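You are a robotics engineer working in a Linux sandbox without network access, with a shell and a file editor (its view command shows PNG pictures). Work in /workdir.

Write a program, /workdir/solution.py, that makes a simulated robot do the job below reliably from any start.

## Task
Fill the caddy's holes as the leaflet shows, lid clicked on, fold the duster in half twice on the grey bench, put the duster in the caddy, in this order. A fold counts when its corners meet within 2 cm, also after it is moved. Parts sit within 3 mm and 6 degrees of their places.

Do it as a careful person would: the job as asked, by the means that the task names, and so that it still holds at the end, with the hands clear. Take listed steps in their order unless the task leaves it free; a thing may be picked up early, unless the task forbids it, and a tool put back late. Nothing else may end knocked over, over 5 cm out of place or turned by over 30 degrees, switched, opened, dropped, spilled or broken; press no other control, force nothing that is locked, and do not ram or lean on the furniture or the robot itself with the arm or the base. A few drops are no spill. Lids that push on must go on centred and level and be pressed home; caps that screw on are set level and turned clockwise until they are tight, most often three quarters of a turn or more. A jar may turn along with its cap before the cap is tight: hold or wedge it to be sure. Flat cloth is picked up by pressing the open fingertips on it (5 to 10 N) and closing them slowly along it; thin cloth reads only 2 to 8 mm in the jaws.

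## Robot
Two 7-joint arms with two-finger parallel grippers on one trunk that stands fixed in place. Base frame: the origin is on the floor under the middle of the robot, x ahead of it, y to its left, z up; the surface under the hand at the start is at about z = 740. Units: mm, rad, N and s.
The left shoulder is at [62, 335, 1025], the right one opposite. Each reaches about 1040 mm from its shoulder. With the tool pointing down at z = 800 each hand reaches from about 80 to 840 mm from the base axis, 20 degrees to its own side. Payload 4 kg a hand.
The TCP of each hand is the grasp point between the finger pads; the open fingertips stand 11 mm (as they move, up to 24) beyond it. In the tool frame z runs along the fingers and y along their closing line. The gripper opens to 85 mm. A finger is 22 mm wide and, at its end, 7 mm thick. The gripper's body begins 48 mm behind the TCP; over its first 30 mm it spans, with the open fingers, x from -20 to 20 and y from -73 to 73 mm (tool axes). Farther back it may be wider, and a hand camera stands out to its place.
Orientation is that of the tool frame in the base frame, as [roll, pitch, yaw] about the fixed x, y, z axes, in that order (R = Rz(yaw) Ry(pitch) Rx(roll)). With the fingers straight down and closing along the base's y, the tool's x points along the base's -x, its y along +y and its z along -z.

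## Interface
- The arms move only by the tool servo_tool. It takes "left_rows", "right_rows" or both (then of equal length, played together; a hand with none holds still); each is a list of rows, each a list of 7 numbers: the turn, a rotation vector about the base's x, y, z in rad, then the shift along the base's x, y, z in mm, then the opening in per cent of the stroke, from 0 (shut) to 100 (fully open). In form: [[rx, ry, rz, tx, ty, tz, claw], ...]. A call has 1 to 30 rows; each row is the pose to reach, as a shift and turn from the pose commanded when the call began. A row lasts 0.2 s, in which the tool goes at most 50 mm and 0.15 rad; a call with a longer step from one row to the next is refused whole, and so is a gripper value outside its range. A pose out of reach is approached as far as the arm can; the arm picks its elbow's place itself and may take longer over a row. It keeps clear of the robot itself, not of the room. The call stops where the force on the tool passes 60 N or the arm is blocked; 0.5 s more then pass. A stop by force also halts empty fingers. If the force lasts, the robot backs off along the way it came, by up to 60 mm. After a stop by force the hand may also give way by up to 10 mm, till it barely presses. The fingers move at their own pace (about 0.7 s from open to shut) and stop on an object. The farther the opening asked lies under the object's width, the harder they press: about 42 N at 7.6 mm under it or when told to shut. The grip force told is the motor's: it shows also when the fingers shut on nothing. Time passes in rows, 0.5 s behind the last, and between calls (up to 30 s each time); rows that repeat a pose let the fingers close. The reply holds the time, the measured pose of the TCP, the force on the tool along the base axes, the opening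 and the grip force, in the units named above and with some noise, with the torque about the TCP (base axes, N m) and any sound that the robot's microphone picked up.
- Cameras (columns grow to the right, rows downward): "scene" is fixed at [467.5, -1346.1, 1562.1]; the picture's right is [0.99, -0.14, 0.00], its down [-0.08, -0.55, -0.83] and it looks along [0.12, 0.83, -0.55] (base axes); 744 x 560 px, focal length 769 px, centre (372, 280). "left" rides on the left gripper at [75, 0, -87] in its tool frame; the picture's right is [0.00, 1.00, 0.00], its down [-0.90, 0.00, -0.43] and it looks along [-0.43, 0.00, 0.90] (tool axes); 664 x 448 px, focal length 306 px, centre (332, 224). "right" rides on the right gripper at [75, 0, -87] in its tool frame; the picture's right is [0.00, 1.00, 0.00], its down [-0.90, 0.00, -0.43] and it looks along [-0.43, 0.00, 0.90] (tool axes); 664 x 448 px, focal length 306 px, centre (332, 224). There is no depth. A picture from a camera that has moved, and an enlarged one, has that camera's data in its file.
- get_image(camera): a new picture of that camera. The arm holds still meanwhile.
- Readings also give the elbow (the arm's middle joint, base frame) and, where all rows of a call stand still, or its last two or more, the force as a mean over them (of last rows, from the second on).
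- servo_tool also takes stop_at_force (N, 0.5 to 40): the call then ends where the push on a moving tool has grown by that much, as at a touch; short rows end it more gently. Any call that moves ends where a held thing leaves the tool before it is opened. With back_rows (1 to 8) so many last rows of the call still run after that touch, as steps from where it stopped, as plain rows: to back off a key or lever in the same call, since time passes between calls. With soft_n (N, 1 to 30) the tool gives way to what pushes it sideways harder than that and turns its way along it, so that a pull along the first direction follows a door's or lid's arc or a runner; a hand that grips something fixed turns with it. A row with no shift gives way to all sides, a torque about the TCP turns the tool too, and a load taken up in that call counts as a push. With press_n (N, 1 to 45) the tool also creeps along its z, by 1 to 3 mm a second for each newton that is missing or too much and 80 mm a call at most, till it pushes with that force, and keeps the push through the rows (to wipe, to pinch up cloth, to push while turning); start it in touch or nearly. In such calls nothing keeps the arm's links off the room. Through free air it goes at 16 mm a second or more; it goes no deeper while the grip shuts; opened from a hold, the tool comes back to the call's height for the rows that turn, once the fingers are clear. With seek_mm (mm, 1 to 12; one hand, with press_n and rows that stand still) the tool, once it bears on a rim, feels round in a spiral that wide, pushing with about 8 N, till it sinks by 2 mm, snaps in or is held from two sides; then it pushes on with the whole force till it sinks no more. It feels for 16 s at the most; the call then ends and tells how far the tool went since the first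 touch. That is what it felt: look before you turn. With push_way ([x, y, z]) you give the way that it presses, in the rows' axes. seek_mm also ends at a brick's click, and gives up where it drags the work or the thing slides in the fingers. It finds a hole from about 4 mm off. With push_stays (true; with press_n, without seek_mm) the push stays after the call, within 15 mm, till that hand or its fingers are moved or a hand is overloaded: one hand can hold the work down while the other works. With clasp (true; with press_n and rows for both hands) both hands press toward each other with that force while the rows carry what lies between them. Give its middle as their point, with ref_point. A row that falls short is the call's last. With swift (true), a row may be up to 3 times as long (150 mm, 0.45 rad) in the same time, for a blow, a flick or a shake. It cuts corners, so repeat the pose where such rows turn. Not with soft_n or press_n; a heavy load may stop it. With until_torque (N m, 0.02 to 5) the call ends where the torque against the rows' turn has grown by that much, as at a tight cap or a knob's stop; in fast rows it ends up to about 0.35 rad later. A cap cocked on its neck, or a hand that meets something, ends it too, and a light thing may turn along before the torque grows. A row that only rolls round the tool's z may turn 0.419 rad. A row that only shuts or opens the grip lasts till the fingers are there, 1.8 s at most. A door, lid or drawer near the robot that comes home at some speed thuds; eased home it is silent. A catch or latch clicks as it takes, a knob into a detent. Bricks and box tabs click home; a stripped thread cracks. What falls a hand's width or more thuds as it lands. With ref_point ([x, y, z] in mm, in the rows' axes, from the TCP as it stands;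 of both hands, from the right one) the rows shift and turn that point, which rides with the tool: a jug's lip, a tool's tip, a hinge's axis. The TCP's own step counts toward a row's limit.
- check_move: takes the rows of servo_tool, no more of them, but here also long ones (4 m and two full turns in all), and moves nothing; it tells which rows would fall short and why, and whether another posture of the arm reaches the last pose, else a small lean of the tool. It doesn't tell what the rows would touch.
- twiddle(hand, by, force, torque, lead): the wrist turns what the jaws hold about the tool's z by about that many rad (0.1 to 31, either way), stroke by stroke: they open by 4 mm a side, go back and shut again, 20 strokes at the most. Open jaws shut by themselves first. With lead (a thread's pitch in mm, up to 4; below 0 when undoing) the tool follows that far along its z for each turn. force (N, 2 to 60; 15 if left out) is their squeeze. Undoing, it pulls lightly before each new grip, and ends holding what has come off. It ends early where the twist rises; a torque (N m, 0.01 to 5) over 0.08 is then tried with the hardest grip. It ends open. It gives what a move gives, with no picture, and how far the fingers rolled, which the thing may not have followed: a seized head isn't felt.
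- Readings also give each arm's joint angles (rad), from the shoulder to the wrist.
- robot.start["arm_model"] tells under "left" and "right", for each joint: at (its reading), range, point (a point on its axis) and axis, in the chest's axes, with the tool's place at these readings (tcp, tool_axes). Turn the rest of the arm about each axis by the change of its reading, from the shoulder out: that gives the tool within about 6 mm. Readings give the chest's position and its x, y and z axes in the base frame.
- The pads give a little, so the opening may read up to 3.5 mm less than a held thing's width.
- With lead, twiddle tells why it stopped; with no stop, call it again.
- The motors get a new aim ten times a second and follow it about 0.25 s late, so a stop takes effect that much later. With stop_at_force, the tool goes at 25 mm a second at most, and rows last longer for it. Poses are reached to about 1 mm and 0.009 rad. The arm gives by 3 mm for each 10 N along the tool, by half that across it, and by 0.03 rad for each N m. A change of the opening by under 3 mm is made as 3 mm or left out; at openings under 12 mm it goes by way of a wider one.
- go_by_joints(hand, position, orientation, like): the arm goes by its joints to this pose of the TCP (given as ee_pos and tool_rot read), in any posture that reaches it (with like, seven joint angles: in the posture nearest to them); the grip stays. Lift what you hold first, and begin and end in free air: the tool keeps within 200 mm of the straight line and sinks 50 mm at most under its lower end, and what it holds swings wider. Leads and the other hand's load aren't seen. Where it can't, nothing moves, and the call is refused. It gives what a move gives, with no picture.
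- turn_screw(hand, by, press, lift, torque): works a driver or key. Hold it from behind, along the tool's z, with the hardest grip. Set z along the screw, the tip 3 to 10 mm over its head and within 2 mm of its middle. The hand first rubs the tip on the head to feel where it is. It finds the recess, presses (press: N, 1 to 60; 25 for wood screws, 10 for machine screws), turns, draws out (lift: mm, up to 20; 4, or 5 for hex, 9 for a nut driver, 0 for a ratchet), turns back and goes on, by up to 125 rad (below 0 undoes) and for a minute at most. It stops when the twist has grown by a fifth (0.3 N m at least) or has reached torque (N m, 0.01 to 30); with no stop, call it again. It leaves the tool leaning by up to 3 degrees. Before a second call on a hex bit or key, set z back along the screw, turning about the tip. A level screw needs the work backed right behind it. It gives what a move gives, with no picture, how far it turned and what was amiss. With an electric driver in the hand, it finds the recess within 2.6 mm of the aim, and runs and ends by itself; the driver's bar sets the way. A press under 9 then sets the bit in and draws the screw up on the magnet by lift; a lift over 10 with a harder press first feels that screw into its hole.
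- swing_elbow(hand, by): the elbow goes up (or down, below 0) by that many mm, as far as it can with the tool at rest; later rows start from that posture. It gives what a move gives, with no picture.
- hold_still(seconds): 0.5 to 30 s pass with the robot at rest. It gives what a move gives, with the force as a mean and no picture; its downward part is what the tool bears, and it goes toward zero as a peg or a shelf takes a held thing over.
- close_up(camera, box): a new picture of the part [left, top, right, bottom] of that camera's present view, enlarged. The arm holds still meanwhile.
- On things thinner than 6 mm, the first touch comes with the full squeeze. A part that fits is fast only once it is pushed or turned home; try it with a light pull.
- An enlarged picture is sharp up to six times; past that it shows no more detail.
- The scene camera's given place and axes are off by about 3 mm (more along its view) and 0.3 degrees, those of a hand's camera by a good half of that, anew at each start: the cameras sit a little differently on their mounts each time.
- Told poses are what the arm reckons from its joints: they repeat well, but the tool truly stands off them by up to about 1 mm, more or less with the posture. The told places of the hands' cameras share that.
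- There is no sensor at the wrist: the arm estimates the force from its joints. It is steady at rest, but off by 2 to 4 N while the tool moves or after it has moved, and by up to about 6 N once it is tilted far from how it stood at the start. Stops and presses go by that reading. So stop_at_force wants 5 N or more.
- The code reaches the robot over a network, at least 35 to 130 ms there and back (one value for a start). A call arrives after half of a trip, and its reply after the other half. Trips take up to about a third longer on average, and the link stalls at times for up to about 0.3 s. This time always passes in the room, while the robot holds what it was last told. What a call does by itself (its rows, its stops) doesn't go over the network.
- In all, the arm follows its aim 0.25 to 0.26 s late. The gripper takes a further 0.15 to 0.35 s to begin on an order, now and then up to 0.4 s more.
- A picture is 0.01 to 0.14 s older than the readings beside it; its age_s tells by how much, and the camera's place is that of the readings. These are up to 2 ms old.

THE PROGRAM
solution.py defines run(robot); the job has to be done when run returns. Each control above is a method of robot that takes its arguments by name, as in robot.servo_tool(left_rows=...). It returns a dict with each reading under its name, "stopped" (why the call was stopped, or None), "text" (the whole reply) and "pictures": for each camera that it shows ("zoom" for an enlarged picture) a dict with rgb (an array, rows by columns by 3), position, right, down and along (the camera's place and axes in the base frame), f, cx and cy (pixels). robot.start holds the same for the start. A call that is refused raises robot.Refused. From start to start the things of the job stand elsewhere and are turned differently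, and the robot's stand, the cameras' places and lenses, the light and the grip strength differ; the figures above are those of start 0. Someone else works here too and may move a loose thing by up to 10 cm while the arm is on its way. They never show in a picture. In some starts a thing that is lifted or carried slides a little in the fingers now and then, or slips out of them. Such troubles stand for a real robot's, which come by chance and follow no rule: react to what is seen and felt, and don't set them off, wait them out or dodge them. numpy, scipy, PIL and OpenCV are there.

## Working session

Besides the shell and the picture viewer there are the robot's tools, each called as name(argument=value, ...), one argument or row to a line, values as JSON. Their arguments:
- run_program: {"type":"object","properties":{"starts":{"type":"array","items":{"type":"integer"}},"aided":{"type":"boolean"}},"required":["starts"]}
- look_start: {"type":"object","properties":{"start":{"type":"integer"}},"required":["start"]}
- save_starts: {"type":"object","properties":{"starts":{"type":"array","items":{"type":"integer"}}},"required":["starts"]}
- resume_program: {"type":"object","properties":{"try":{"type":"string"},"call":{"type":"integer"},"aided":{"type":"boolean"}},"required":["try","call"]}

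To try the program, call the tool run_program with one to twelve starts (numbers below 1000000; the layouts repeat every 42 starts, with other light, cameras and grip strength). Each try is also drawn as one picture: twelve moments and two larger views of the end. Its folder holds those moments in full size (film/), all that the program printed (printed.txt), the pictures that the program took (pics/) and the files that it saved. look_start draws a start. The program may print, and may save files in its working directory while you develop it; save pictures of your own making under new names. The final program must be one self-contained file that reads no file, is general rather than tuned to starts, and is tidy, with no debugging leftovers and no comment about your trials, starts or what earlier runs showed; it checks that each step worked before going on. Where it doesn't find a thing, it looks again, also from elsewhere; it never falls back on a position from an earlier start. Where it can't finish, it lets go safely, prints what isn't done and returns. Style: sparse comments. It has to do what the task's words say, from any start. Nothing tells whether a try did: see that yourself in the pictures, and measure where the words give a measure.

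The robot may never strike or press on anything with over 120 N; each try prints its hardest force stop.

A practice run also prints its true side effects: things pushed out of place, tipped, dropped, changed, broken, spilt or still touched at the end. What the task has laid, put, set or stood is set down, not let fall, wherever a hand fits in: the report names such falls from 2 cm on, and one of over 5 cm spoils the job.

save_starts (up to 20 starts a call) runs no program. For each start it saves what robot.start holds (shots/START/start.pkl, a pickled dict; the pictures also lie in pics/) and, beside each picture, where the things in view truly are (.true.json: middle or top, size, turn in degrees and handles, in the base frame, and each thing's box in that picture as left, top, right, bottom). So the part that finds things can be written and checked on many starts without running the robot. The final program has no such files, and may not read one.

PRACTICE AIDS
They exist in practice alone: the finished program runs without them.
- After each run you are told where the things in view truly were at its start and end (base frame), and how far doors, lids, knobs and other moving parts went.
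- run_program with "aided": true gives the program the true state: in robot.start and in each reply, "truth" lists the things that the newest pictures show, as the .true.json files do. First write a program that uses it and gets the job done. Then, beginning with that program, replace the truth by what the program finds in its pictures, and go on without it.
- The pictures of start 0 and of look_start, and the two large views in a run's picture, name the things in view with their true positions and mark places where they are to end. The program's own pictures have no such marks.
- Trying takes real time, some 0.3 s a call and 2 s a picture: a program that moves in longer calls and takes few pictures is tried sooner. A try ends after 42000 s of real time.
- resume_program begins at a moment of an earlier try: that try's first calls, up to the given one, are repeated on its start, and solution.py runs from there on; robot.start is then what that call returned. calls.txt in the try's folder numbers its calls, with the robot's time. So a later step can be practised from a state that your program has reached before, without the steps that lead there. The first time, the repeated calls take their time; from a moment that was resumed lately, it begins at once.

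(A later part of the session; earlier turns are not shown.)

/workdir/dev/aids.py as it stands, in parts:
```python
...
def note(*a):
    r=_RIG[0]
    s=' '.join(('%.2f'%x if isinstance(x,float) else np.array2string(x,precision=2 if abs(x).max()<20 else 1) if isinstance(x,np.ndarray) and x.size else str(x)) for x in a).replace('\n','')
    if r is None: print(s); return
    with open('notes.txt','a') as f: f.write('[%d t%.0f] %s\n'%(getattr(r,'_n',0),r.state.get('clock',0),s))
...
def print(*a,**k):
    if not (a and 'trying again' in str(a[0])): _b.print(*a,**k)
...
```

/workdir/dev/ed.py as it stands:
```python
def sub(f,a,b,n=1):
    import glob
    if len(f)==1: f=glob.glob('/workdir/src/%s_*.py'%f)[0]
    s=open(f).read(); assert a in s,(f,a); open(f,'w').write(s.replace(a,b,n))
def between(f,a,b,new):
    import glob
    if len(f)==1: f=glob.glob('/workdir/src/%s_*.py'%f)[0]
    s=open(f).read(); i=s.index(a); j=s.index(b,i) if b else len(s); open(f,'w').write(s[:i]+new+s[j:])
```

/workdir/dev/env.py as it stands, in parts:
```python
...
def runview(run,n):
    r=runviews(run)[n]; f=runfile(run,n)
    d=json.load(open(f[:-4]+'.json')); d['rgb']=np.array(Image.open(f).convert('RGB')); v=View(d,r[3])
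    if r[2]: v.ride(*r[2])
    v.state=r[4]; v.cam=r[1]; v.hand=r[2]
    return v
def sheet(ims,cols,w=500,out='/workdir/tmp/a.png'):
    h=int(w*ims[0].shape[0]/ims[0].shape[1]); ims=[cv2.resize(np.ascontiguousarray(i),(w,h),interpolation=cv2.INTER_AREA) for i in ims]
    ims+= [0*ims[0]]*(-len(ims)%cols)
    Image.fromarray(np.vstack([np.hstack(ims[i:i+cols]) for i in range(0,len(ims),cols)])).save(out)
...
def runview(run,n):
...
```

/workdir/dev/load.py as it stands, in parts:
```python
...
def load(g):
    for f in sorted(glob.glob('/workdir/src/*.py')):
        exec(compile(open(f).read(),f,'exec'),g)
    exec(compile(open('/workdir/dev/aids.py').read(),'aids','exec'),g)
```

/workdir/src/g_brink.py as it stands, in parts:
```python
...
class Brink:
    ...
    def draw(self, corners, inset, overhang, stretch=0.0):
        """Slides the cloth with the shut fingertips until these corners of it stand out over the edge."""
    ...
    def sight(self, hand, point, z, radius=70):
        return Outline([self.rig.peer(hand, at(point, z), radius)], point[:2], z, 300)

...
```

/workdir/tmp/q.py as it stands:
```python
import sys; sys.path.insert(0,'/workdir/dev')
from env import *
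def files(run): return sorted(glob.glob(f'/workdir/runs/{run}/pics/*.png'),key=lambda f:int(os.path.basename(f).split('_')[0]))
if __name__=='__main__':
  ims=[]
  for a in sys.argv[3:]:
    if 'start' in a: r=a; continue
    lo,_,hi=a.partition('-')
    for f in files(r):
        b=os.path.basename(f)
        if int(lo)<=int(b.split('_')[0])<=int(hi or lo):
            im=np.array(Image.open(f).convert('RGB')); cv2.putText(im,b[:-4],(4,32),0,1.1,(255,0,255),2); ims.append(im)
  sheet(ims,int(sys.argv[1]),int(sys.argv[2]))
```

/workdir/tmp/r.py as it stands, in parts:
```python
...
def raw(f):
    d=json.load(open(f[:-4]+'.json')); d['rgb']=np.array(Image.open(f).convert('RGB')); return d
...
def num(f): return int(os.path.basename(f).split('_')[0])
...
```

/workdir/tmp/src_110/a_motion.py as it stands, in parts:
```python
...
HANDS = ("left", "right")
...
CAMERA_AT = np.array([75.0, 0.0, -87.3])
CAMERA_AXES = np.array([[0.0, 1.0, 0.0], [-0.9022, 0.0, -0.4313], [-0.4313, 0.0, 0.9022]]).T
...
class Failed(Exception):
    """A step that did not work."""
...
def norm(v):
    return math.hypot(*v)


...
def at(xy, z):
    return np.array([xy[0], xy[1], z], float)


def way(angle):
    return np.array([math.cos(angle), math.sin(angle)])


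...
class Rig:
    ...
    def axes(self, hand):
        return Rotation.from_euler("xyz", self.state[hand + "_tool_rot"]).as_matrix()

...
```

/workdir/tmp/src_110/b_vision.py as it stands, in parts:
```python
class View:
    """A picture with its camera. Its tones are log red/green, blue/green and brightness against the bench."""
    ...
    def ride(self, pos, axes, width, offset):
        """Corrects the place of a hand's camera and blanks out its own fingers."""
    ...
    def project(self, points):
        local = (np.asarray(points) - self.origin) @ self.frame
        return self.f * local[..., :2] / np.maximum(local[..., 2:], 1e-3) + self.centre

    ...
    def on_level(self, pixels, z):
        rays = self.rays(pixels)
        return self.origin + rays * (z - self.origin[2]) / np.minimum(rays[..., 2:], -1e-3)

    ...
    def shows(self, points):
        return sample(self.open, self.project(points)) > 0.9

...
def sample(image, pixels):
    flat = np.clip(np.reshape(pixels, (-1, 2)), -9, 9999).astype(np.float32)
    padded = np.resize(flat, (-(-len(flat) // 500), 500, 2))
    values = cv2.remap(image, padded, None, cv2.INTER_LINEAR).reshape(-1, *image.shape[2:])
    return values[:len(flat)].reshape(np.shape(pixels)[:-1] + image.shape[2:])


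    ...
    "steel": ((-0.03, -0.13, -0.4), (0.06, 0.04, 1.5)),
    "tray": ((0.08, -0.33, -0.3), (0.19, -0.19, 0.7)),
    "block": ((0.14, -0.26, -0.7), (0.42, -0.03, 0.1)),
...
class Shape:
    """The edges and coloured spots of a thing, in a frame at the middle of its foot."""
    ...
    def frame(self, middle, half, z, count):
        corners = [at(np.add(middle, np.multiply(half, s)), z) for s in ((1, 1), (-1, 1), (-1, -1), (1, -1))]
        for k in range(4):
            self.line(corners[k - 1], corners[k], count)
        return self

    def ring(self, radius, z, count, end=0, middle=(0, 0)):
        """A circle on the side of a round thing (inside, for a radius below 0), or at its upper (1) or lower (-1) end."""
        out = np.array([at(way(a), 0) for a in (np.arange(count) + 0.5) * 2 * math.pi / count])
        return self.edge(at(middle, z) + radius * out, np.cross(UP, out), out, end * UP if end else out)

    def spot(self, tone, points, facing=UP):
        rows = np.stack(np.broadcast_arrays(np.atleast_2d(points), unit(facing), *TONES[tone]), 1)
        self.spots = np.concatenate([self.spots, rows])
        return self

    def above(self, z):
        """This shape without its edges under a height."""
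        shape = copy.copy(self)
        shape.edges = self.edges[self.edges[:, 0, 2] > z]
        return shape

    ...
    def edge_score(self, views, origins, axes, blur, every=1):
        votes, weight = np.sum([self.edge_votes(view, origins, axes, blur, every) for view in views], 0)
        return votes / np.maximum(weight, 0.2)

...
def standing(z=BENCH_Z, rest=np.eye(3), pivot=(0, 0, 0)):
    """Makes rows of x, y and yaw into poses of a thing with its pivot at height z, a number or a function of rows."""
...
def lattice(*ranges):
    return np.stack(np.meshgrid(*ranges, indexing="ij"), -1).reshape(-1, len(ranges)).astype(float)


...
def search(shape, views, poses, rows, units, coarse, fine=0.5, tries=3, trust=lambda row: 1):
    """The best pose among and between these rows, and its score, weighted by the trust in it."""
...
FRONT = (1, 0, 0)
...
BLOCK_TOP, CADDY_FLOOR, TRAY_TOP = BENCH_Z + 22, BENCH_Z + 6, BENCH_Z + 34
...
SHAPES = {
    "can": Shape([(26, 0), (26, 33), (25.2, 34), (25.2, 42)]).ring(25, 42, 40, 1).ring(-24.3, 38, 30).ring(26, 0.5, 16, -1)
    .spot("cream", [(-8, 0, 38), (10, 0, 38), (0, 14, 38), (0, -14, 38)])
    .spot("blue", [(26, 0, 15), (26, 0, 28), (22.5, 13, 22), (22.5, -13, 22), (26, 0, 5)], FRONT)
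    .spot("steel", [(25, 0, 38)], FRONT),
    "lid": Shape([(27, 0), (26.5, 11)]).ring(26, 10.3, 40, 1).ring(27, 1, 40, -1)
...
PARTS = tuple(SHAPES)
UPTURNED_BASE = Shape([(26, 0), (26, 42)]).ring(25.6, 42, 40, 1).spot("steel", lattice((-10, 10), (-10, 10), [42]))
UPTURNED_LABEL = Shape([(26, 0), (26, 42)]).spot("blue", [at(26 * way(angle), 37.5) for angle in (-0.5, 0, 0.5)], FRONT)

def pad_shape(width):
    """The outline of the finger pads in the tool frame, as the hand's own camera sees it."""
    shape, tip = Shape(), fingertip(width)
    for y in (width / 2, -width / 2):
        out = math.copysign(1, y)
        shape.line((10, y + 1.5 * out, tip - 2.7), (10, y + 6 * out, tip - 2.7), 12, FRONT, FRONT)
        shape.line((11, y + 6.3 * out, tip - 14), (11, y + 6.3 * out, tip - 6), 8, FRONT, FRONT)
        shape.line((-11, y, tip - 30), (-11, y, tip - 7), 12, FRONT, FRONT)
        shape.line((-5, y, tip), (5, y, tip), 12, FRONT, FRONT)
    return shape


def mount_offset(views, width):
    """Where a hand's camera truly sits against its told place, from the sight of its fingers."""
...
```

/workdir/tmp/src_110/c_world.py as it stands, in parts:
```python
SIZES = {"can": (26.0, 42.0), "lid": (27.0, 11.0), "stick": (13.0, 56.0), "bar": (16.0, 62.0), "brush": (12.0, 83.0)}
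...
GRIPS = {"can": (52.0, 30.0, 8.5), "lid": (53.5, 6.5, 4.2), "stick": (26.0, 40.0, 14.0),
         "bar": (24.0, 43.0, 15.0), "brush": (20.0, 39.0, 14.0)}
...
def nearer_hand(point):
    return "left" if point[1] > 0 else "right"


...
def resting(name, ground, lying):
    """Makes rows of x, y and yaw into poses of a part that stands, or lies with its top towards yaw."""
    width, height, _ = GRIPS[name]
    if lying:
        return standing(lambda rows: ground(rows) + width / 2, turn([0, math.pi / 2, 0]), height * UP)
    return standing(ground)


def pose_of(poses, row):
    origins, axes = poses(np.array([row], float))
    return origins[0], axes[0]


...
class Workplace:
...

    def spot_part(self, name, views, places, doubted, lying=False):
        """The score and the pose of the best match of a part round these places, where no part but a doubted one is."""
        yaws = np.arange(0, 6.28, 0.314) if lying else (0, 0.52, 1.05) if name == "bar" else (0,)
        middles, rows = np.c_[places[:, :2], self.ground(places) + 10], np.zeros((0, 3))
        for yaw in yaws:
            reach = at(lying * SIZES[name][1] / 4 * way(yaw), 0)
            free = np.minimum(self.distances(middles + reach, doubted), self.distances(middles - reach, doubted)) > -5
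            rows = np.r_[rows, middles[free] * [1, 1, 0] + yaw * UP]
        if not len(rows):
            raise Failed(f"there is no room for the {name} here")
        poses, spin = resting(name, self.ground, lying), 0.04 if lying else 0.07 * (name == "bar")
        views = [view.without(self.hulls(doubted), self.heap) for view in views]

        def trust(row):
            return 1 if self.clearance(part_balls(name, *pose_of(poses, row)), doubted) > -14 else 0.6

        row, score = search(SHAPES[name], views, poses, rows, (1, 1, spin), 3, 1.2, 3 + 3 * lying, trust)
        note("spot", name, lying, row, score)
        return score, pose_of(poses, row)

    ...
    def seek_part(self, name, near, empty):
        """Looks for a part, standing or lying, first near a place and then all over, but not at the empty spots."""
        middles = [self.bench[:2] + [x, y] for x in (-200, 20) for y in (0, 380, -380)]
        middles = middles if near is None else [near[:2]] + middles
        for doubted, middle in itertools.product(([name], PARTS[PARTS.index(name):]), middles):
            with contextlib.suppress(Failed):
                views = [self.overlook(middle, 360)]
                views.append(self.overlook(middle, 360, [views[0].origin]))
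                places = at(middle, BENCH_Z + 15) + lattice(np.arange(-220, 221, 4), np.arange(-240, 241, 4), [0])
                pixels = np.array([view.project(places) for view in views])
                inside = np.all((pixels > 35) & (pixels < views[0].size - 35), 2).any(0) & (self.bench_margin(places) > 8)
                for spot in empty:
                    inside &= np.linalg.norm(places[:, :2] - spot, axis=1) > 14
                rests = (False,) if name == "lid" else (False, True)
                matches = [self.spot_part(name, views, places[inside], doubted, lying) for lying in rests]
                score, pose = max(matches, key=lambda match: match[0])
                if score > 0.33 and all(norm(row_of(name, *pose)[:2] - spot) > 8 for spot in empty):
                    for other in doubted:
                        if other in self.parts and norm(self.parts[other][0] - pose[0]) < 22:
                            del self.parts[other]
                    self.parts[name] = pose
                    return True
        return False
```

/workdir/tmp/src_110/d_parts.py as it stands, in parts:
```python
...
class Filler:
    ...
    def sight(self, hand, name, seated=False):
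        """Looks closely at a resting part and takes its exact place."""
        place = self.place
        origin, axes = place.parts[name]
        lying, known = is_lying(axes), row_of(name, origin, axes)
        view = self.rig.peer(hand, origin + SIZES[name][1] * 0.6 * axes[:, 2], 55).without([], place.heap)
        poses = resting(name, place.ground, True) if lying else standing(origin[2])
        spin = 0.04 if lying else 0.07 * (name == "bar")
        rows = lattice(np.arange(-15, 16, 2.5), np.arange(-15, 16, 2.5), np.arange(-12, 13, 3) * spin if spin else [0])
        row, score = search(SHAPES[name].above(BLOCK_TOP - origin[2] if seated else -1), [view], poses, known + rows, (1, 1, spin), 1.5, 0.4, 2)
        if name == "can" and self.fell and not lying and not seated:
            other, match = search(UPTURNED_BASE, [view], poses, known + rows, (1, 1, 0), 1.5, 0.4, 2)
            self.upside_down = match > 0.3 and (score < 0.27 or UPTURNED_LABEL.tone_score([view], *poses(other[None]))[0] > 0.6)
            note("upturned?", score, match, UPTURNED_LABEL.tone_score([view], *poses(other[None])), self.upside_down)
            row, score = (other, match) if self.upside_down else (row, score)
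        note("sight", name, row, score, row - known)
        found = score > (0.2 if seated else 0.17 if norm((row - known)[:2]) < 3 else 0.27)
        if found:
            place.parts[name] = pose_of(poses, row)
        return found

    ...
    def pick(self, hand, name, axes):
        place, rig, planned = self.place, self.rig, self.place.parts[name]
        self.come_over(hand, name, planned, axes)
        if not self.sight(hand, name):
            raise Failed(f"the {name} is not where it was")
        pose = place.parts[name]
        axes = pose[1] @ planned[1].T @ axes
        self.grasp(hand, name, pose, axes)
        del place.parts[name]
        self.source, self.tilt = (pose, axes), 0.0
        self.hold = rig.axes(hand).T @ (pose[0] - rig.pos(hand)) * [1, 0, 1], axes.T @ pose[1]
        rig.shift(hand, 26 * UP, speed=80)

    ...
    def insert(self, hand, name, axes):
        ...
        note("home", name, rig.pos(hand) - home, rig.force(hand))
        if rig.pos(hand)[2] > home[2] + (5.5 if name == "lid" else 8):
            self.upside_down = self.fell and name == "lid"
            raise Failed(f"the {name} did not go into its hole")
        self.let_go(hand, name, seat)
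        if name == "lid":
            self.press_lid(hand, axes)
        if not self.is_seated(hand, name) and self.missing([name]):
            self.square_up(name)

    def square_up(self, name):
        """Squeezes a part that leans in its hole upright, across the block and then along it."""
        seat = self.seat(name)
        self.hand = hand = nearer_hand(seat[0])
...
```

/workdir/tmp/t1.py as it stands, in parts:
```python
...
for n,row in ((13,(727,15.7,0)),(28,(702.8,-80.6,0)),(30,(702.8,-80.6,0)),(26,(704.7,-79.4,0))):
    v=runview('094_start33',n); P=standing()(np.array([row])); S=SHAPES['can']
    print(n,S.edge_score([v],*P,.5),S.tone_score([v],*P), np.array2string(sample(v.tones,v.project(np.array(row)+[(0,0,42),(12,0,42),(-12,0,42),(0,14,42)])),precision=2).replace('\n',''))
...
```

View /workdir/tmp/a.png

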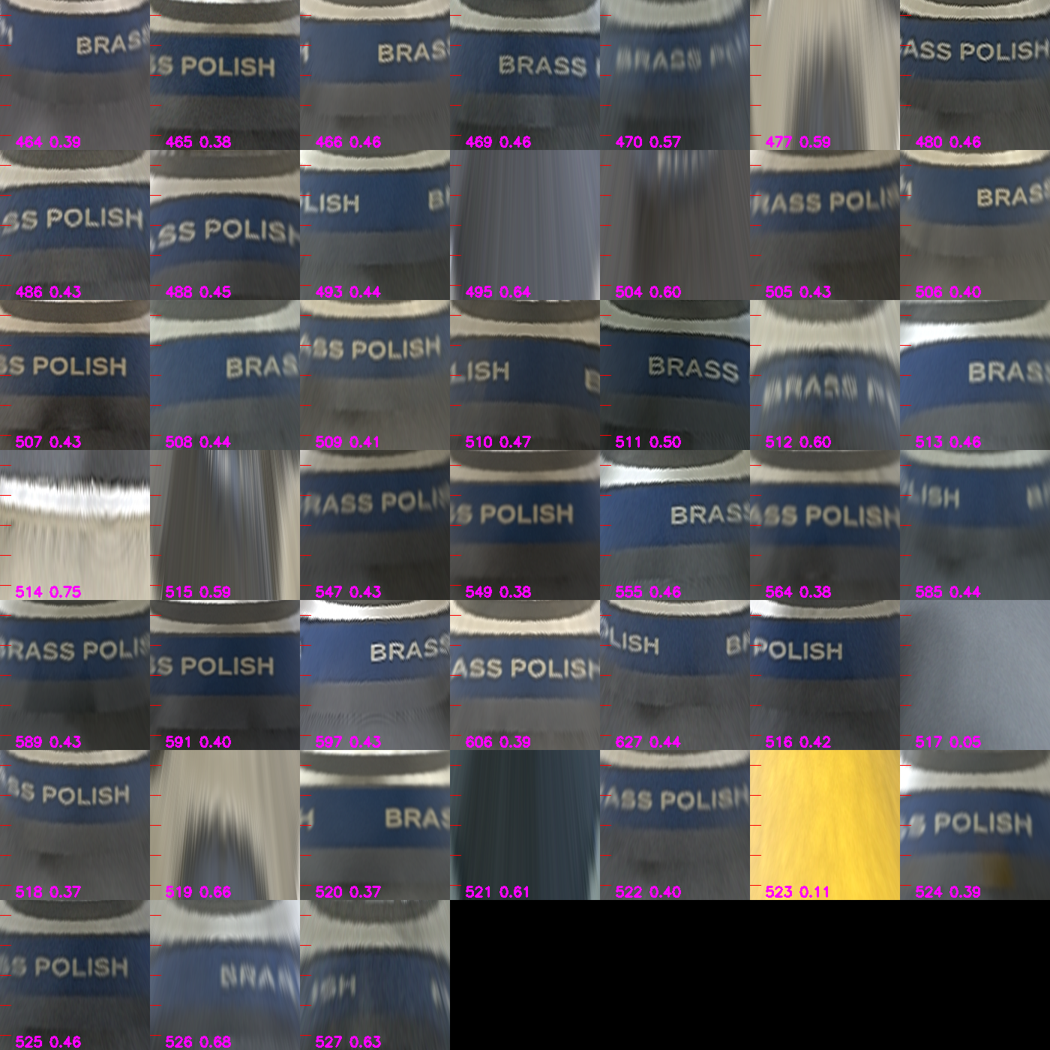

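```bash
cd /workdir && cat > tmp/c2.py <<'E'
import sys; sys.path.insert(0,'/workdir/tmp')
from r import *
import re
def calib(run):
    fs=files(run); out={}
    for k,h in enumerate(HANDS):
        w=[f for f in fs if h in f and num(f)>0][0]; z=[f for f in fs if 'zoom' in f][k]
        v=View(raw(w)); out[h]=(v.cast,mount_offset([v,View(raw(z),v.cast)],85.2))
    return out
_C={}
def uview(run,n,hand=None,w=74):
    if run not in _C: _C[run]=calib(run)
    f=[f for f in files(run) if num(f)==n][0]; d=raw(f)
    if hand is None:
        hand='left' if 'left' in f else 'right' if 'right' in f else None
    if hand is None:
        hand=d.get('camera') if d.get('camera') in HANDS else nearer_hand(d['position'])
    cast,m=_C[run][hand]; v=View(d,cast); axes=v.frame@CAMERA_AXES.T; v.ride(v.origin-axes@CAMERA_AT,axes,w,m); return v
if __name__=='__main__':
    print(open(files('111_start516')[12][:-4]+'.json').read())
    D=[]
    for p in sorted(glob.glob('runs/*/notes.txt')):
        run=p.split('/')[1]
        if not files(run) or not os.path.exists(f'runs/{run}/views.pkl'): continue
        prev=''
        for l in open(p):
            m=re.match(r'\[(\d+) t\d+\] sight can \[(.*?)\] ([\d.]+)',l)
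            if m and float(m[3])>0.2:
                try:
                    v=runview(run,int(m[1])); D.append((run,int(m[1]),np.array(m[2].split(),float),'seated?' in prev))
                except Exception as e: pass
            prev=l
    print(len(D),sum(d[3] for d in D)); pickle.dump(D,open('tmp/cans.pkl','wb'))
E
time python3 tmp/c2.py; ls runs/111_start516/pics | grep png | head -70 | tr '\n' ' '
```

```text
{"position": [581.1, -393.1, 1159.2], "right": [0.214, -0.9769, 0.0053], "down": [-0.882, -0.1908, 0.4309], "along": [-0.4199, -0.097, -0.9024], "f": 306.0, "cx": 332.0, "cy": 224.0, "age_s": 0.042}
263 116
000_left.png 000_right.png 000_scene.png 003_left.png 004_right.png 005_scene.png 006_zoom.png 007_zoom.png 009_left.png 016_right.png 020_zoom.png 025_zoom.png 027_right.png 030_zoom.png 041_right.png 043_right.png 046_right.png 049_zoom.png 058_zoom.png 067_zoom.png 076_zoom.png 082_zoom.png 090_zoom.png 091_zoom.png 100_zoom.png 103_right.png 104_zoom.png 108_zoom.png 116_zoom.png 117_zoom.png 141_zoom.png 143_right.png 145_zoom.png 153_zoom.png 154_zoom.png 178_zoom.png 180_right.png 183_zoom.png 190_zoom.png 191_zoom.png 213_zoom.png 215_right.png 217_zoom.png 224_zoom.png 226_right.png 228_zoom.png 235_zoom.png 237_right.png 239_zoom.png 245_zoom.png 247_right.png 249_zoom.png 251_zoom.png 254_right.png 256_right.png 258_right.png 260_right.png 262_right.png 264_left.png 266_left.png 268_right.png 272_right.png 275_zoom.png 282_zoom.png 283_zoom.png 293_zoom.png 298_zoom.png 301_right.png 303_zoom.png 305_zoom.png 
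real	0m12.428s
user	0m8.754s
sys	0m0.706s
```

```bash
cd /workdir && cat > tmp/c3.py <<'E'
import sys; sys.path.insert(0,'/workdir/tmp')
from c2 import *
np.set_printoptions(precision=2)
D=pickle.load(open('tmp/cans.pkl','rb'))
inner=Shape([(25.2,0),(25.2,42)]).ring(-24.3,38,30)
def feats(v,row,z):
    P=lattice(np.arange(-16,17,2),np.arange(-16,17,2),[0]); P=P[np.linalg.norm(P,axis=1)<17]+at(row,z+39)
    ok=v.shows(P); t=sample(v.tones,v.project(P))[ok]
    po=standing(z)(np.array([at(row,0)]))
    return np.r_[np.median(t,0),np.percentile(t[:,2],90)-np.percentile(t[:,2],10),inner.edge_score([v],*po,0.4),SHAPES['can'].above(BLOCK_TOP-z if z>741 else -1).score([v],*po,0.4),ok.mean()]
UPT=[('111_start516',82,740),('111_start516',100,746),('111_start516',104,746),('111_start516',117,746),('111_start516',154,746),('111_start516',191,746),('094_start33',35,740),('094_start33',37,740)]
def upt():
  for run,n,z in UPT:
    v=uview(run,n,'right'); c=v.on_level(v.size/2,z+30)
    rows=at(c,0)+lattice(np.arange(-25,26,2.5),np.arange(-25,26,2.5),[0])
    row,score=search(Shape([(26,0),(26,42)]).ring(25.6,42,40,1).spot('steel',[(0,0,42)]),[v],standing(z),rows,(1,1,0),1.5,0.4,2)
    yield run,n,z,v,row,score
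if __name__=='__main__':
  F=np.array([feats(runview(run,n),row,746 if s else 740) for run,n,row,s in D])
  for s in (0,1):
    print(np.percentile(F[[d[3]==s for d in D]],[0,1,5,50,95,99,100],axis=0))
  for i in np.argsort(-F[:,1])[:6].tolist()+np.argsort(F[:,2])[:6].tolist()+np.argsort(-F[:,3])[:6].tolist(): print(D[i],F[i])
  ims=[]
  for run,n,z,v,row,score in upt():
    print(run,n,score,feats(v,row,z)); ims.append(draw(v.rgb.copy(),v,UPTURNED_BASE,*standing(z)(row[None])))
  for i in np.argsort(-F[:,1])[:4].tolist()+np.argsort(F[:,4])[:4].tolist(): ims.append(runview(*D[i][:2]).rgb)
  sheet(ims,4,380)
E
time python3 tmp/c3.py
```

```text
[[-0.02 -0.18  0.32  0.    0.35  0.36  0.6 ]
 [-0.   -0.18  0.34  0.    0.38  0.37  1.  ]
 [ 0.01 -0.17  0.41  0.03  0.41  0.39  1.  ]
 [ 0.05 -0.14  0.5   0.1   0.49  0.46  1.  ]
 [ 0.07 -0.08  0.63  0.24  0.6   0.65  1.  ]
 [ 0.07 -0.05  0.68  0.29  0.64  0.68  1.  ]
 [ 0.08 -0.03  0.71  0.3   0.73  0.78  1.  ]]
[[-0.01 -0.18  0.11  0.    0.41  0.21  1.  ]
 [ 0.01 -0.18  0.26  0.01  0.42  0.29  1.  ]
 [ 0.02 -0.17  0.31  0.01  0.45  0.32  1.  ]
 [ 0.05 -0.13  0.49  0.12  0.52  0.37  1.  ]
 [ 0.07 -0.06  0.71  0.29  0.62  0.69  1.  ]
 [ 0.07 -0.03  0.73  0.32  0.65  0.7   1.  ]
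 [ 0.08 -0.01  1.09  0.33  0.66  0.73  1.  ]]
('104_start434', 29, array([ 552.7, -363.3,   -0.5]), True) [ 0.01 -0.01  0.11  0.01  0.45  0.21  1.  ]
('104_start458', 29, array([ 687.2, -197.9,   -3.1]), True) [ 0.05 -0.03  0.45  0.02  0.48  0.61  1.  ]
('083_start84', 13, array([537.1, 139.4,   0. ]), False) [ 0.01 -0.03  0.41  0.    0.51  0.56  1.  ]
('104_start434', 13, array([566.8,  11.7,   0. ]), False) [ 0.01 -0.05  0.35  0.01  0.46  0.37  1.  ]
('083_start86', 29, array([ 698.1, -225.5,   -3.1]), True) [ 0.03 -0.05  0.58  0.01  0.46  0.35  1.  ]
('096_start101', 45, array([ 675. , -175.3,    3.1]), True) [ 0.02 -0.06  0.52  0.01  0.47  0.63  1.  ]
('104_start434', 29, array([ 552.7, -363.3,   -0.5]), True) [ 0.01 -0.01  0.11  0.01  0.45  0.21  1.  ]
('104_start453', 29, array([ 728.8, -473.9,    0.9]), True) [ 0.06 -0.18  0.25  0.28  0.49  0.6   1.  ]
('084_start26', 42, array([ 578.3, -608.8,   -0. ]), True) [ 0.06 -0.06  0.26  0.01  0.52  0.39  1.  ]
('095_start26', 42, array([ 579.4, -610.1,   -0. ]), True) [ 0.06 -0.06  0.29  0.01  0.58  0.41  1.  ]
('097_start243', 29, array([ 727.3, -475.5,    0.9]), True) [ 0.06 -0.17  0.3   0.2   0.5   0.65  1.  ]
('101_start300', 29, array([ 525.6, -339.9,   -2.4]), True) [ 0.05 -0.15  0.31  0.29  0.53  0.36  1.  ]
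('095_start34', 29, array([ 537.1, -378.2,   -2.5]), True) [ 0.06 -0.14  0.38  0.33  0.55  0.37  1.  ]
('094_start34', 29, array([ 536.6, -378.1,   -2.5]), True) [ 0.06 -0.14  0.4   0.32  0.56  0.36  1.  ]
('083_start85', 30, array([ 490.8, -157.6,   -2.6]), True) [ 0.08 -0.18  0.58  0.32  0.52  0.62  1.  ]
('084_start34', 29, array([ 537.2, -378.2,   -2.5]), True) [ 0.06 -0.14  0.4   0.31  0.53  0.36  1.  ]
('096_start34', 28, array([ 535.6, -377.6,   -2.5]), True) [ 0.06 -0.14  0.39  0.31  0.49  0.32  1.  ]
('083_start90', 68, array([ 534.8, -191.7,    0. ]), False) [ 0.05 -0.15  0.47  0.3   0.45  0.42  1.  ]
111_start516 82 0.6143386506318321 [ 0.02 -0.04  0.19  0.32  0.23  0.33  1.  ]
111_start516 100 0.618570583630219 [ 0.03 -0.04 -0.09  0.46  0.25  0.11  1.  ]
111_start516 104 0.7271895884553253 [ 0.03 -0.06  0.41  0.14  0.3   0.44  1.  ]
111_start516 117 0.7102465733447252 [ 0.03 -0.07 -0.09  0.55  0.06  0.24  1.  ]
111_start516 154 0.5050954459718416 [ 0.03 -0.09  0.29  0.12  0.2   0.31  1.  ]
111_start516 191 0.8053759116455739 [ 0.03 -0.07  0.6   0.17  0.01  0.39  1.  ]
094_start33 35 0.6405167126447308 [ 0.03 -0.04 -0.26  0.29  0.22  0.1   1.  ]
094_start33 37 0.6371039606860502 [ 0.03 -0.04 -0.22  0.55  0.28  0.12  1.  ]
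real	0m16.932s
user	0m16.593s
sys	0m1.020s
```

View /workdir/tmp/a.png

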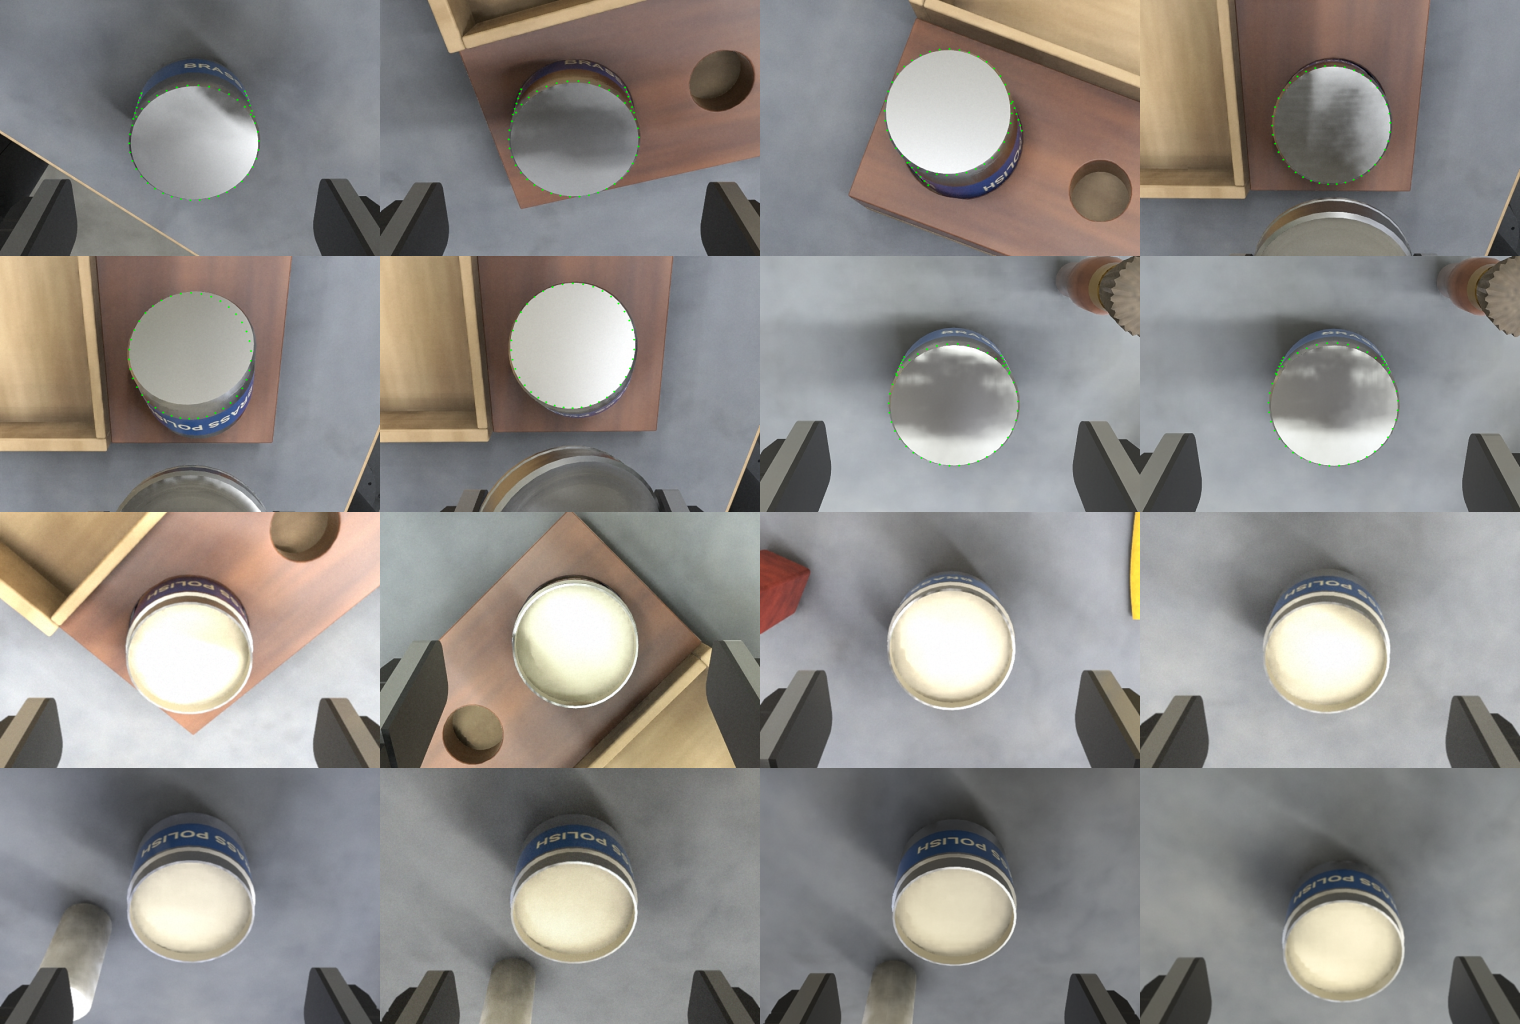

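```bash
cd /workdir && cat > tmp/c4.py <<'E'
import sys; sys.path.insert(0,'/workdir/tmp')
from c3 import *
BASE=Shape([(26,0),(26,42)]).ring(25.6,42,40,1).spot('steel',lattice((-10,10),(-10,10),[42]))
def hollow(v,row,z):
    P=np.array([[at(row[:2]+r*way(a),z+42) for r in np.arange(17,24.1,0.5)] for a in np.arange(0,6.28,0.2)])
    L=sample(v.tones,v.project(P))[...,2]
    return np.percentile(L[:,0]-L.min(1),[25,50]).tolist()+np.percentile(np.abs(np.diff(L,2,axis=1)).max(1),[25,50]).tolist()
def both(v,known,z):
    rows=at(known,0)+[3,-2,0]+lattice(np.arange(-15,16,2.5),np.arange(-15,16,2.5),[0])
    a,sa=search(SHAPES['can'].above(BLOCK_TOP-z if z>741 else -1),[v],standing(z),rows,(1,1,0),1.5,0.4,2)
    b,sb=search(BASE,[v],standing(z),rows,(1,1,0),1.5,0.4,2)
    return np.r_[sa,sb,norm((a-b)[:2]),hollow(v,a,z),hollow(v,b,z)]
np.set_printoptions(precision=3)
F=np.array([both(runview(run,n),row,746 if s else 740) for run,n,row,s in D])
print(np.percentile(F,[0,1,5,50,95,99,100],axis=0))
for run,n,z,v,row,score in upt(): print(run,n,both(v,row,z))
E
time python3 tmp/c4.py
```

```text
[[0.215 0.361 0.059 0.    0.028 0.    0.006 0.    0.01  0.    0.002]
 [0.317 0.387 0.132 0.05  0.214 0.019 0.054 0.149 0.218 0.033 0.057]
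 [0.331 0.442 0.237 0.161 0.267 0.027 0.063 0.186 0.286 0.04  0.074]
 [0.44  0.599 0.907 0.291 0.373 0.057 0.116 0.346 0.438 0.066 0.127]
 [0.678 0.757 1.811 0.407 0.528 0.126 0.187 0.411 0.532 0.106 0.208]
 [0.701 0.772 1.963 0.444 0.562 0.153 0.235 0.437 0.581 0.13  0.243]
 [0.78  0.787 2.124 0.462 0.583 0.202 0.258 0.458 0.662 0.187 0.335]]
111_start516 82 [0.365 0.614 0.232 0.    0.025 0.014 0.018 0.    0.027 0.013 0.018]
111_start516 100 [0.11  0.618 0.363 0.    0.    0.016 0.026 0.    0.    0.017 0.022]
111_start516 104 [0.446 0.727 0.045 0.    0.008 0.011 0.013 0.    0.008 0.012 0.013]
111_start516 117 [0.244 0.71  0.053 0.    0.001 0.023 0.028 0.    0.002 0.023 0.027]
111_start516 154 [0.364 0.505 2.89  0.012 0.039 0.017 0.027 0.02  0.031 0.02  0.027]
111_start516 191 [0.403 0.805 1.677 0.001 0.023 0.012 0.014 0.    0.02  0.01  0.013]
094_start33 35 [0.1   0.641 0.273 0.    0.    0.011 0.017 0.    0.    0.01  0.015]
094_start33 37 [0.12  0.637 0.436 0.    0.    0.007 0.012 0.    0.    0.007 0.013]
real	0m49.109s
user	0m46.403s
sys	0m1.922s
```

```bash
cd /workdir && cat >> tmp/c4.py <<'E'
ims=[]
for i in np.argsort(F[:,8])[:4]: print(D[i],F[i]); ims.append(runview(*D[i][:2]).rgb)
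sheet(ims,4,380)
E
python3 tmp/c4.py | tail -4
```

```text
('083_start90', 13, array([ 593.9, -121.1,    0. ]), False) [0.487 0.665 0.693 0.    0.028 0.    0.006 0.    0.01  0.    0.002]
('096_start3', 13, array([492.2,  35.9,   0. ]), False) [0.46  0.534 0.137 0.172 0.216 0.09  0.171 0.175 0.214 0.066 0.139]
('105_start465', 13, array([492.3,  35.1,   0. ]), False) [0.397 0.604 0.162 0.163 0.21  0.073 0.114 0.162 0.215 0.072 0.112]
('110_start591', 13, array([491.8,  35.8,   0. ]), False) [0.426 0.564 0.259 0.171 0.233 0.064 0.131 0.174 0.22  0.074 0.114]
```

View /workdir/tmp/a.png

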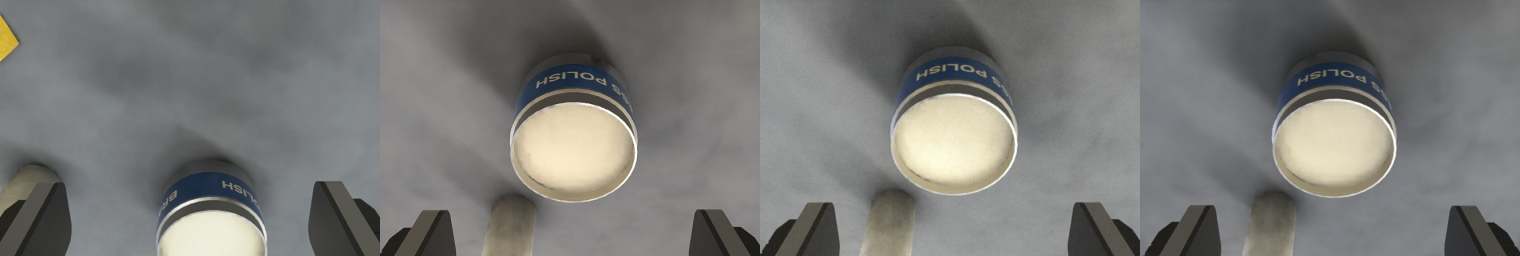

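```bash
cd /workdir && cp -r src tmp/src_111 && cat dev/ed.py && cat > tmp/c5.py <<'E'
import sys; sys.path.insert(0,'/workdir/tmp')
from c3 import *
old=SHAPES['can']
def mk(rings):
    s=Shape([(26, 0), (26, 33), (25.2, 34), (25.2, 42)]).ring(25, 42, 40, 1).ring(-24.3, 38, 30).ring(26, 0.5, 16, -1)
    if rings: s.ring(26,13.5,rings).ring(26,33.5,rings)
    return s.spot("cream", [(-8, 0, 38), (10, 0, 38), (0, 14, 38), (0, -14, 38)]).spot("blue", [(26, 0, 17), (26, 0, 31), (22.5, 13, 30), (22.5, -13, 30), (26,0,20)], FRONT).spot("steel", [(25, 0, 38)], FRONT)
M={'old':old,'spots':mk(0),'r16':mk(16),'r24':mk(24)}
run='111_start516'
for ns,z in (((49,),746),((67,),740),((43,46),746)):
    V=[uview(run,n,'right',74 if len(ns)==1 else 85) for n in ns]
    if len(ns)==1: c=V[0].on_level(V[0].size/2,z+26)
    else: c=c49
    if ns==(49,): c49=c
    poses=resting('can',lambda r:np.full(len(r),z),True)
    for k,s in M.items():
        rows=at(c,0)+lattice(np.arange(-25,26,2.5),np.arange(-25,26,2.5),np.arange(0,6.28,0.157))
        row,sc=search(s,V,poses,rows,(1,1,0.04),*((1.5,0.4,2) if len(ns)==1 else (3,1.2,6)))
        fl=at(row[:2]-18*way(row[2]),row[2]+math.pi)
        r2,s2=search(s,V,poses,fl+lattice(np.arange(-6,7,2),np.arange(-6,7,2),[-.12,0,.12]),(1,1,0.04),*((1.5,0.4,2) if len(ns)==1 else (3,1.2,6)))
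        print(ns,k,row,round(sc,3),'| flipped',r2,round(s2,3), 'top px',V[0].project(pose_of(poses,row)[0]+42*pose_of(poses,row)[1][:,2]).round())
E
python3 tmp/c5.py; grep -l surveys tmp/*.py
```

```text
def sub(f,a,b,n=1):
    import glob
    if len(f)==1: f=glob.glob('/workdir/src/%s_*.py'%f)[0]
    s=open(f).read(); assert a in s,(f,a); open(f,'w').write(s.replace(a,b,n))
def between(f,a,b,new):
    import glob
    if len(f)==1: f=glob.glob('/workdir/src/%s_*.py'%f)[0]
    s=open(f).read(); i=s.index(a); j=s.index(b,i) if b else len(s); open(f,'w').write(s[:i]+new+s[j:])
(49,) old [ 618.89 -404.79    3.3 ] 0.369 | flipped [ 637.07 -401.7     6.45] 0.254 top px [340. 311.]
(49,) spots [ 618.89 -404.75    3.29] 0.426 | flipped [ 637.07 -401.75    6.45] 0.127 top px [340. 310.]
(49,) r16 [ 618.96 -404.76    3.3 ] 0.48 | flipped [ 637.11 -401.78    6.45] 0.114 top px [340. 310.]
(49,) r24 [ 619.   -404.78    3.3 ] 0.496 | flipped [ 637.24 -401.79    6.45] 0.101 top px [341. 310.]
(67,) old [339.35 162.36   2.96] 0.317 | flipped [356.7  159.43   6.11] 0.269 top px [330. 297.]
(67,) spots [356.89 159.37   6.09] 0.367 | flipped [339.33 162.38   9.24] 0.122 top px [329. 127.]
(67,) r16 [356.64 159.44   6.1 ] 0.428 | flipped [343.91 161.3    9.24] 0.29 top px [328. 128.]
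(67,) r24 [356.68 159.44   6.1 ] 0.448 | flipped [343.85 161.29   9.24] 0.313 top px [328. 128.]
(43, 46) old [ 636.53 -400.22    0.16] 0.397 | flipped [ 617.92 -403.13    3.3 ] 0.307 top px [326. 182.]
(43, 46) spots [ 617.91 -403.13    3.3 ] 0.396 | flipped [ 636.5  -400.37    6.44] 0.222 top px [351. 212.]
(43, 46) r16 [ 618.44 -403.24    3.3 ] 0.387 | flipped [ 635.49 -400.34    6.45] 0.3 top px [351. 211.]
(43, 46) r24 [ 618.72 -403.53    3.3 ] 0.391 | flipped [ 635.33 -400.54    6.46] 0.304 top px [351. 211.]
tmp/w1.py
```

```bash
cd /workdir && cat tmp/w1.py && python3 - <<'E'
import sys; sys.path.insert(0,'dev')
from ed import *
sub('b','''.spot("blue", [(26, 0, 15), (26, 0, 28), (22.5, 13, 22), (22.5, -13, 22), (26, 0, 5)], FRONT)''','''.spot("blue", [(26, 0, 17), (26, 0, 20), (26, 0, 31), (22.5, 13, 30), (22.5, -13, 30)], FRONT)''')
between('b','UPTURNED_BASE =','def pad_shape','''UPTURNED_CAN = (Shape([(26, 0), (26, 42)]).ring(25.6, 42, 40, 1).spot("mirror", lattice((-10, 10), (-10, 10), [42]))
                .spot("blue", [(26, 0, 12), (26, 0, 25), (22.5, 13, 24), (22.5, -13, 24)], FRONT))


def is_closed(view, middle):
    """Whether the can's upper end is seen to have no wall inside its rim."""
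    points = middle + np.array([[at(radius * way(a), 0) for radius in np.arange(17, 24.1, 0.5)] for a in np.arange(0, 6.28, 0.2)])
    light = sample(view.tones, view.project(points))[..., 2]
    return view.shows(points).mean() > 0.9 and np.median(light[:, 0] - light.min(1)) < 0.11


''')
sub('b','''    "tray": ((0.08''','''    "mirror": ((-0.03, -0.13, -1.2), (0.06, 0.04, 1.5)),
    "tray": ((0.08''')
between('d','''        row, score = search(SHAPES[name].above(''','''        note("sight"''','''        if name == "can" and lying:
            rows = np.r_[rows, rows + at((SIZES[name][1] - 2 * GRIPS[name][1]) * way(known[2]), math.pi)]
        row, score = search(SHAPES[name].above(BLOCK_TOP - origin[2] if seated else -1), [view], poses, known + rows, (1, 1, spin), 1.5, 0.4, 2)
        if name == "can" and self.fell and not lying:
            other, match = search(UPTURNED_CAN, [view], poses, known + rows, (1, 1, 0), 1.5, 0.4, 2)
            self.upside_down = match > 0.3 and is_closed(view, at(other, origin[2] + SIZES[name][1]))
            note("upturned?", score, match, self.upside_down)
            row, score = (other, match) if self.upside_down else (row, score)
''')
sub('d','''        if not self.sight(hand, name):
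            raise Failed(f"the {name} is not where it was")
        pose = place.parts[name]
''','''        if not self.sight(hand, name) or place.parts[name][1][:, 2] @ planned[1][:, 2] < 0:
            raise Failed(f"the {name} is not where it was")
        pose = place.parts[name]
''')
sub('d','''            self.square_up(name)

    def square_up''','''            self.square_up(name)
        if self.upside_down:
            raise Failed(f"the {name} stands upside down")

    def square_up''')
sub('c','def spot_part(self, name, views, places, doubted, lying=False):','def spot_part(self, name, views, places, doubted, lying=False, shape=None):')
sub('c','row, score = search(SHAPES[name], views, poses, rows, (1, 1, spin), 3, 1.2','row, score = search(shape or SHAPES[name], views, poses, rows, (1, 1, spin), 3, 1.2')
sub('c','''                score, pose = max(matches, key=lambda match: match[0])
                if score > 0.33 and all''','''                score, pose = max(matches, key=lambda match: match[0])
                if name == "can" and score <= 0.33:
                    score, pose = self.spot_part(name, views, places[inside], doubted, shape=UPTURNED_CAN)
                if score > 0.33 and all''')
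E
```

```text
import os; os.environ['OPENBLAS_NUM_THREADS']='1'
import sys; sys.path.insert(0,'/workdir/tmp')
from q import *
import env
env.note=lambda *a:None
N={'blue polish can':'can','can lid':'lid','white lime stick':'stick','red rouge bar':'bar','dabbing brush':'brush'}
def handview(d,cast=None):
    v=View(d,cast); axes=v.frame@CAMERA_AXES.T; v.ride(v.origin-axes@CAMERA_AT,axes,85,np.zeros(3)); return v
def raw(f):
    d=json.load(open(f[:-4]+'.json')); d['rgb']=np.array(Image.open(f).convert('RGB')); return d
F='/workdir/keep/surveys.pkl'
S=pickle.load(open(F,'rb')) if os.path.exists(F) else {}
def gather(pat):
    for d in sorted(glob.glob('/workdir/runs/%s_start*'%pat)):
        r=d.split('/')[-1]; fs=[f for f in files(r) if '/000_' not in f and ('left' in f or 'right' in f)][:4]
        if len(fs)==4: S[r]=[raw(f) for f in fs]
    pickle.dump(S,open(F,'wb'))
def prep(r):
    s=int(r.split('start')[1]); p=layout(s); p.parts={}
    V=[handview(d) for d in S[r]]
    for v in V[:2]: v.balance(None,p.bench_box())
    for v in V[2:]: v.balance(V[0 if v.origin[1]>60 else 1].cast if abs(v.origin[1])>150 else None,p.bench_box())
    p.find_heap(V); T={N[n]:np.array(t['centre']) for n,t in true_of(s).items() if n in N}
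    return p,V,T
def one(r):
    p,V,T=prep(r); o=r[2:3]+r[9:].rjust(4)
    V=[v.without(p.hulls(),p.heap) for v in V]
    for name in PARTS:
        sc={}
        for k,c in T.items():
            rows=at(c,0)+lattice(np.arange(-20,21,4),np.arange(-20,21,4),(0,.52,1.05) if name=='bar' else [0])
            row,s=search(SHAPES[name],V,standing(),rows,(1,1,.07*(name=='bar')),3,1.2); sc[k]=s,float(SHAPES[name].tone_score(V,*standing()(row[None]))[0])
        k=max((k for k in sc if k!=name),key=lambda k:sc[k][0])
        o+=' | %s %.2f t%.2f /%s %.2f t%.2f'%(name[:3],*sc[name],k[:3],*sc[k])
    return o.replace('0.','.')
if __name__=='__main__':
    if len(sys.argv)>1: gather(sys.argv[1])
    import multiprocessing as mp
    for o in mp.Pool(2).imap(one,list(S)): print(o)
```

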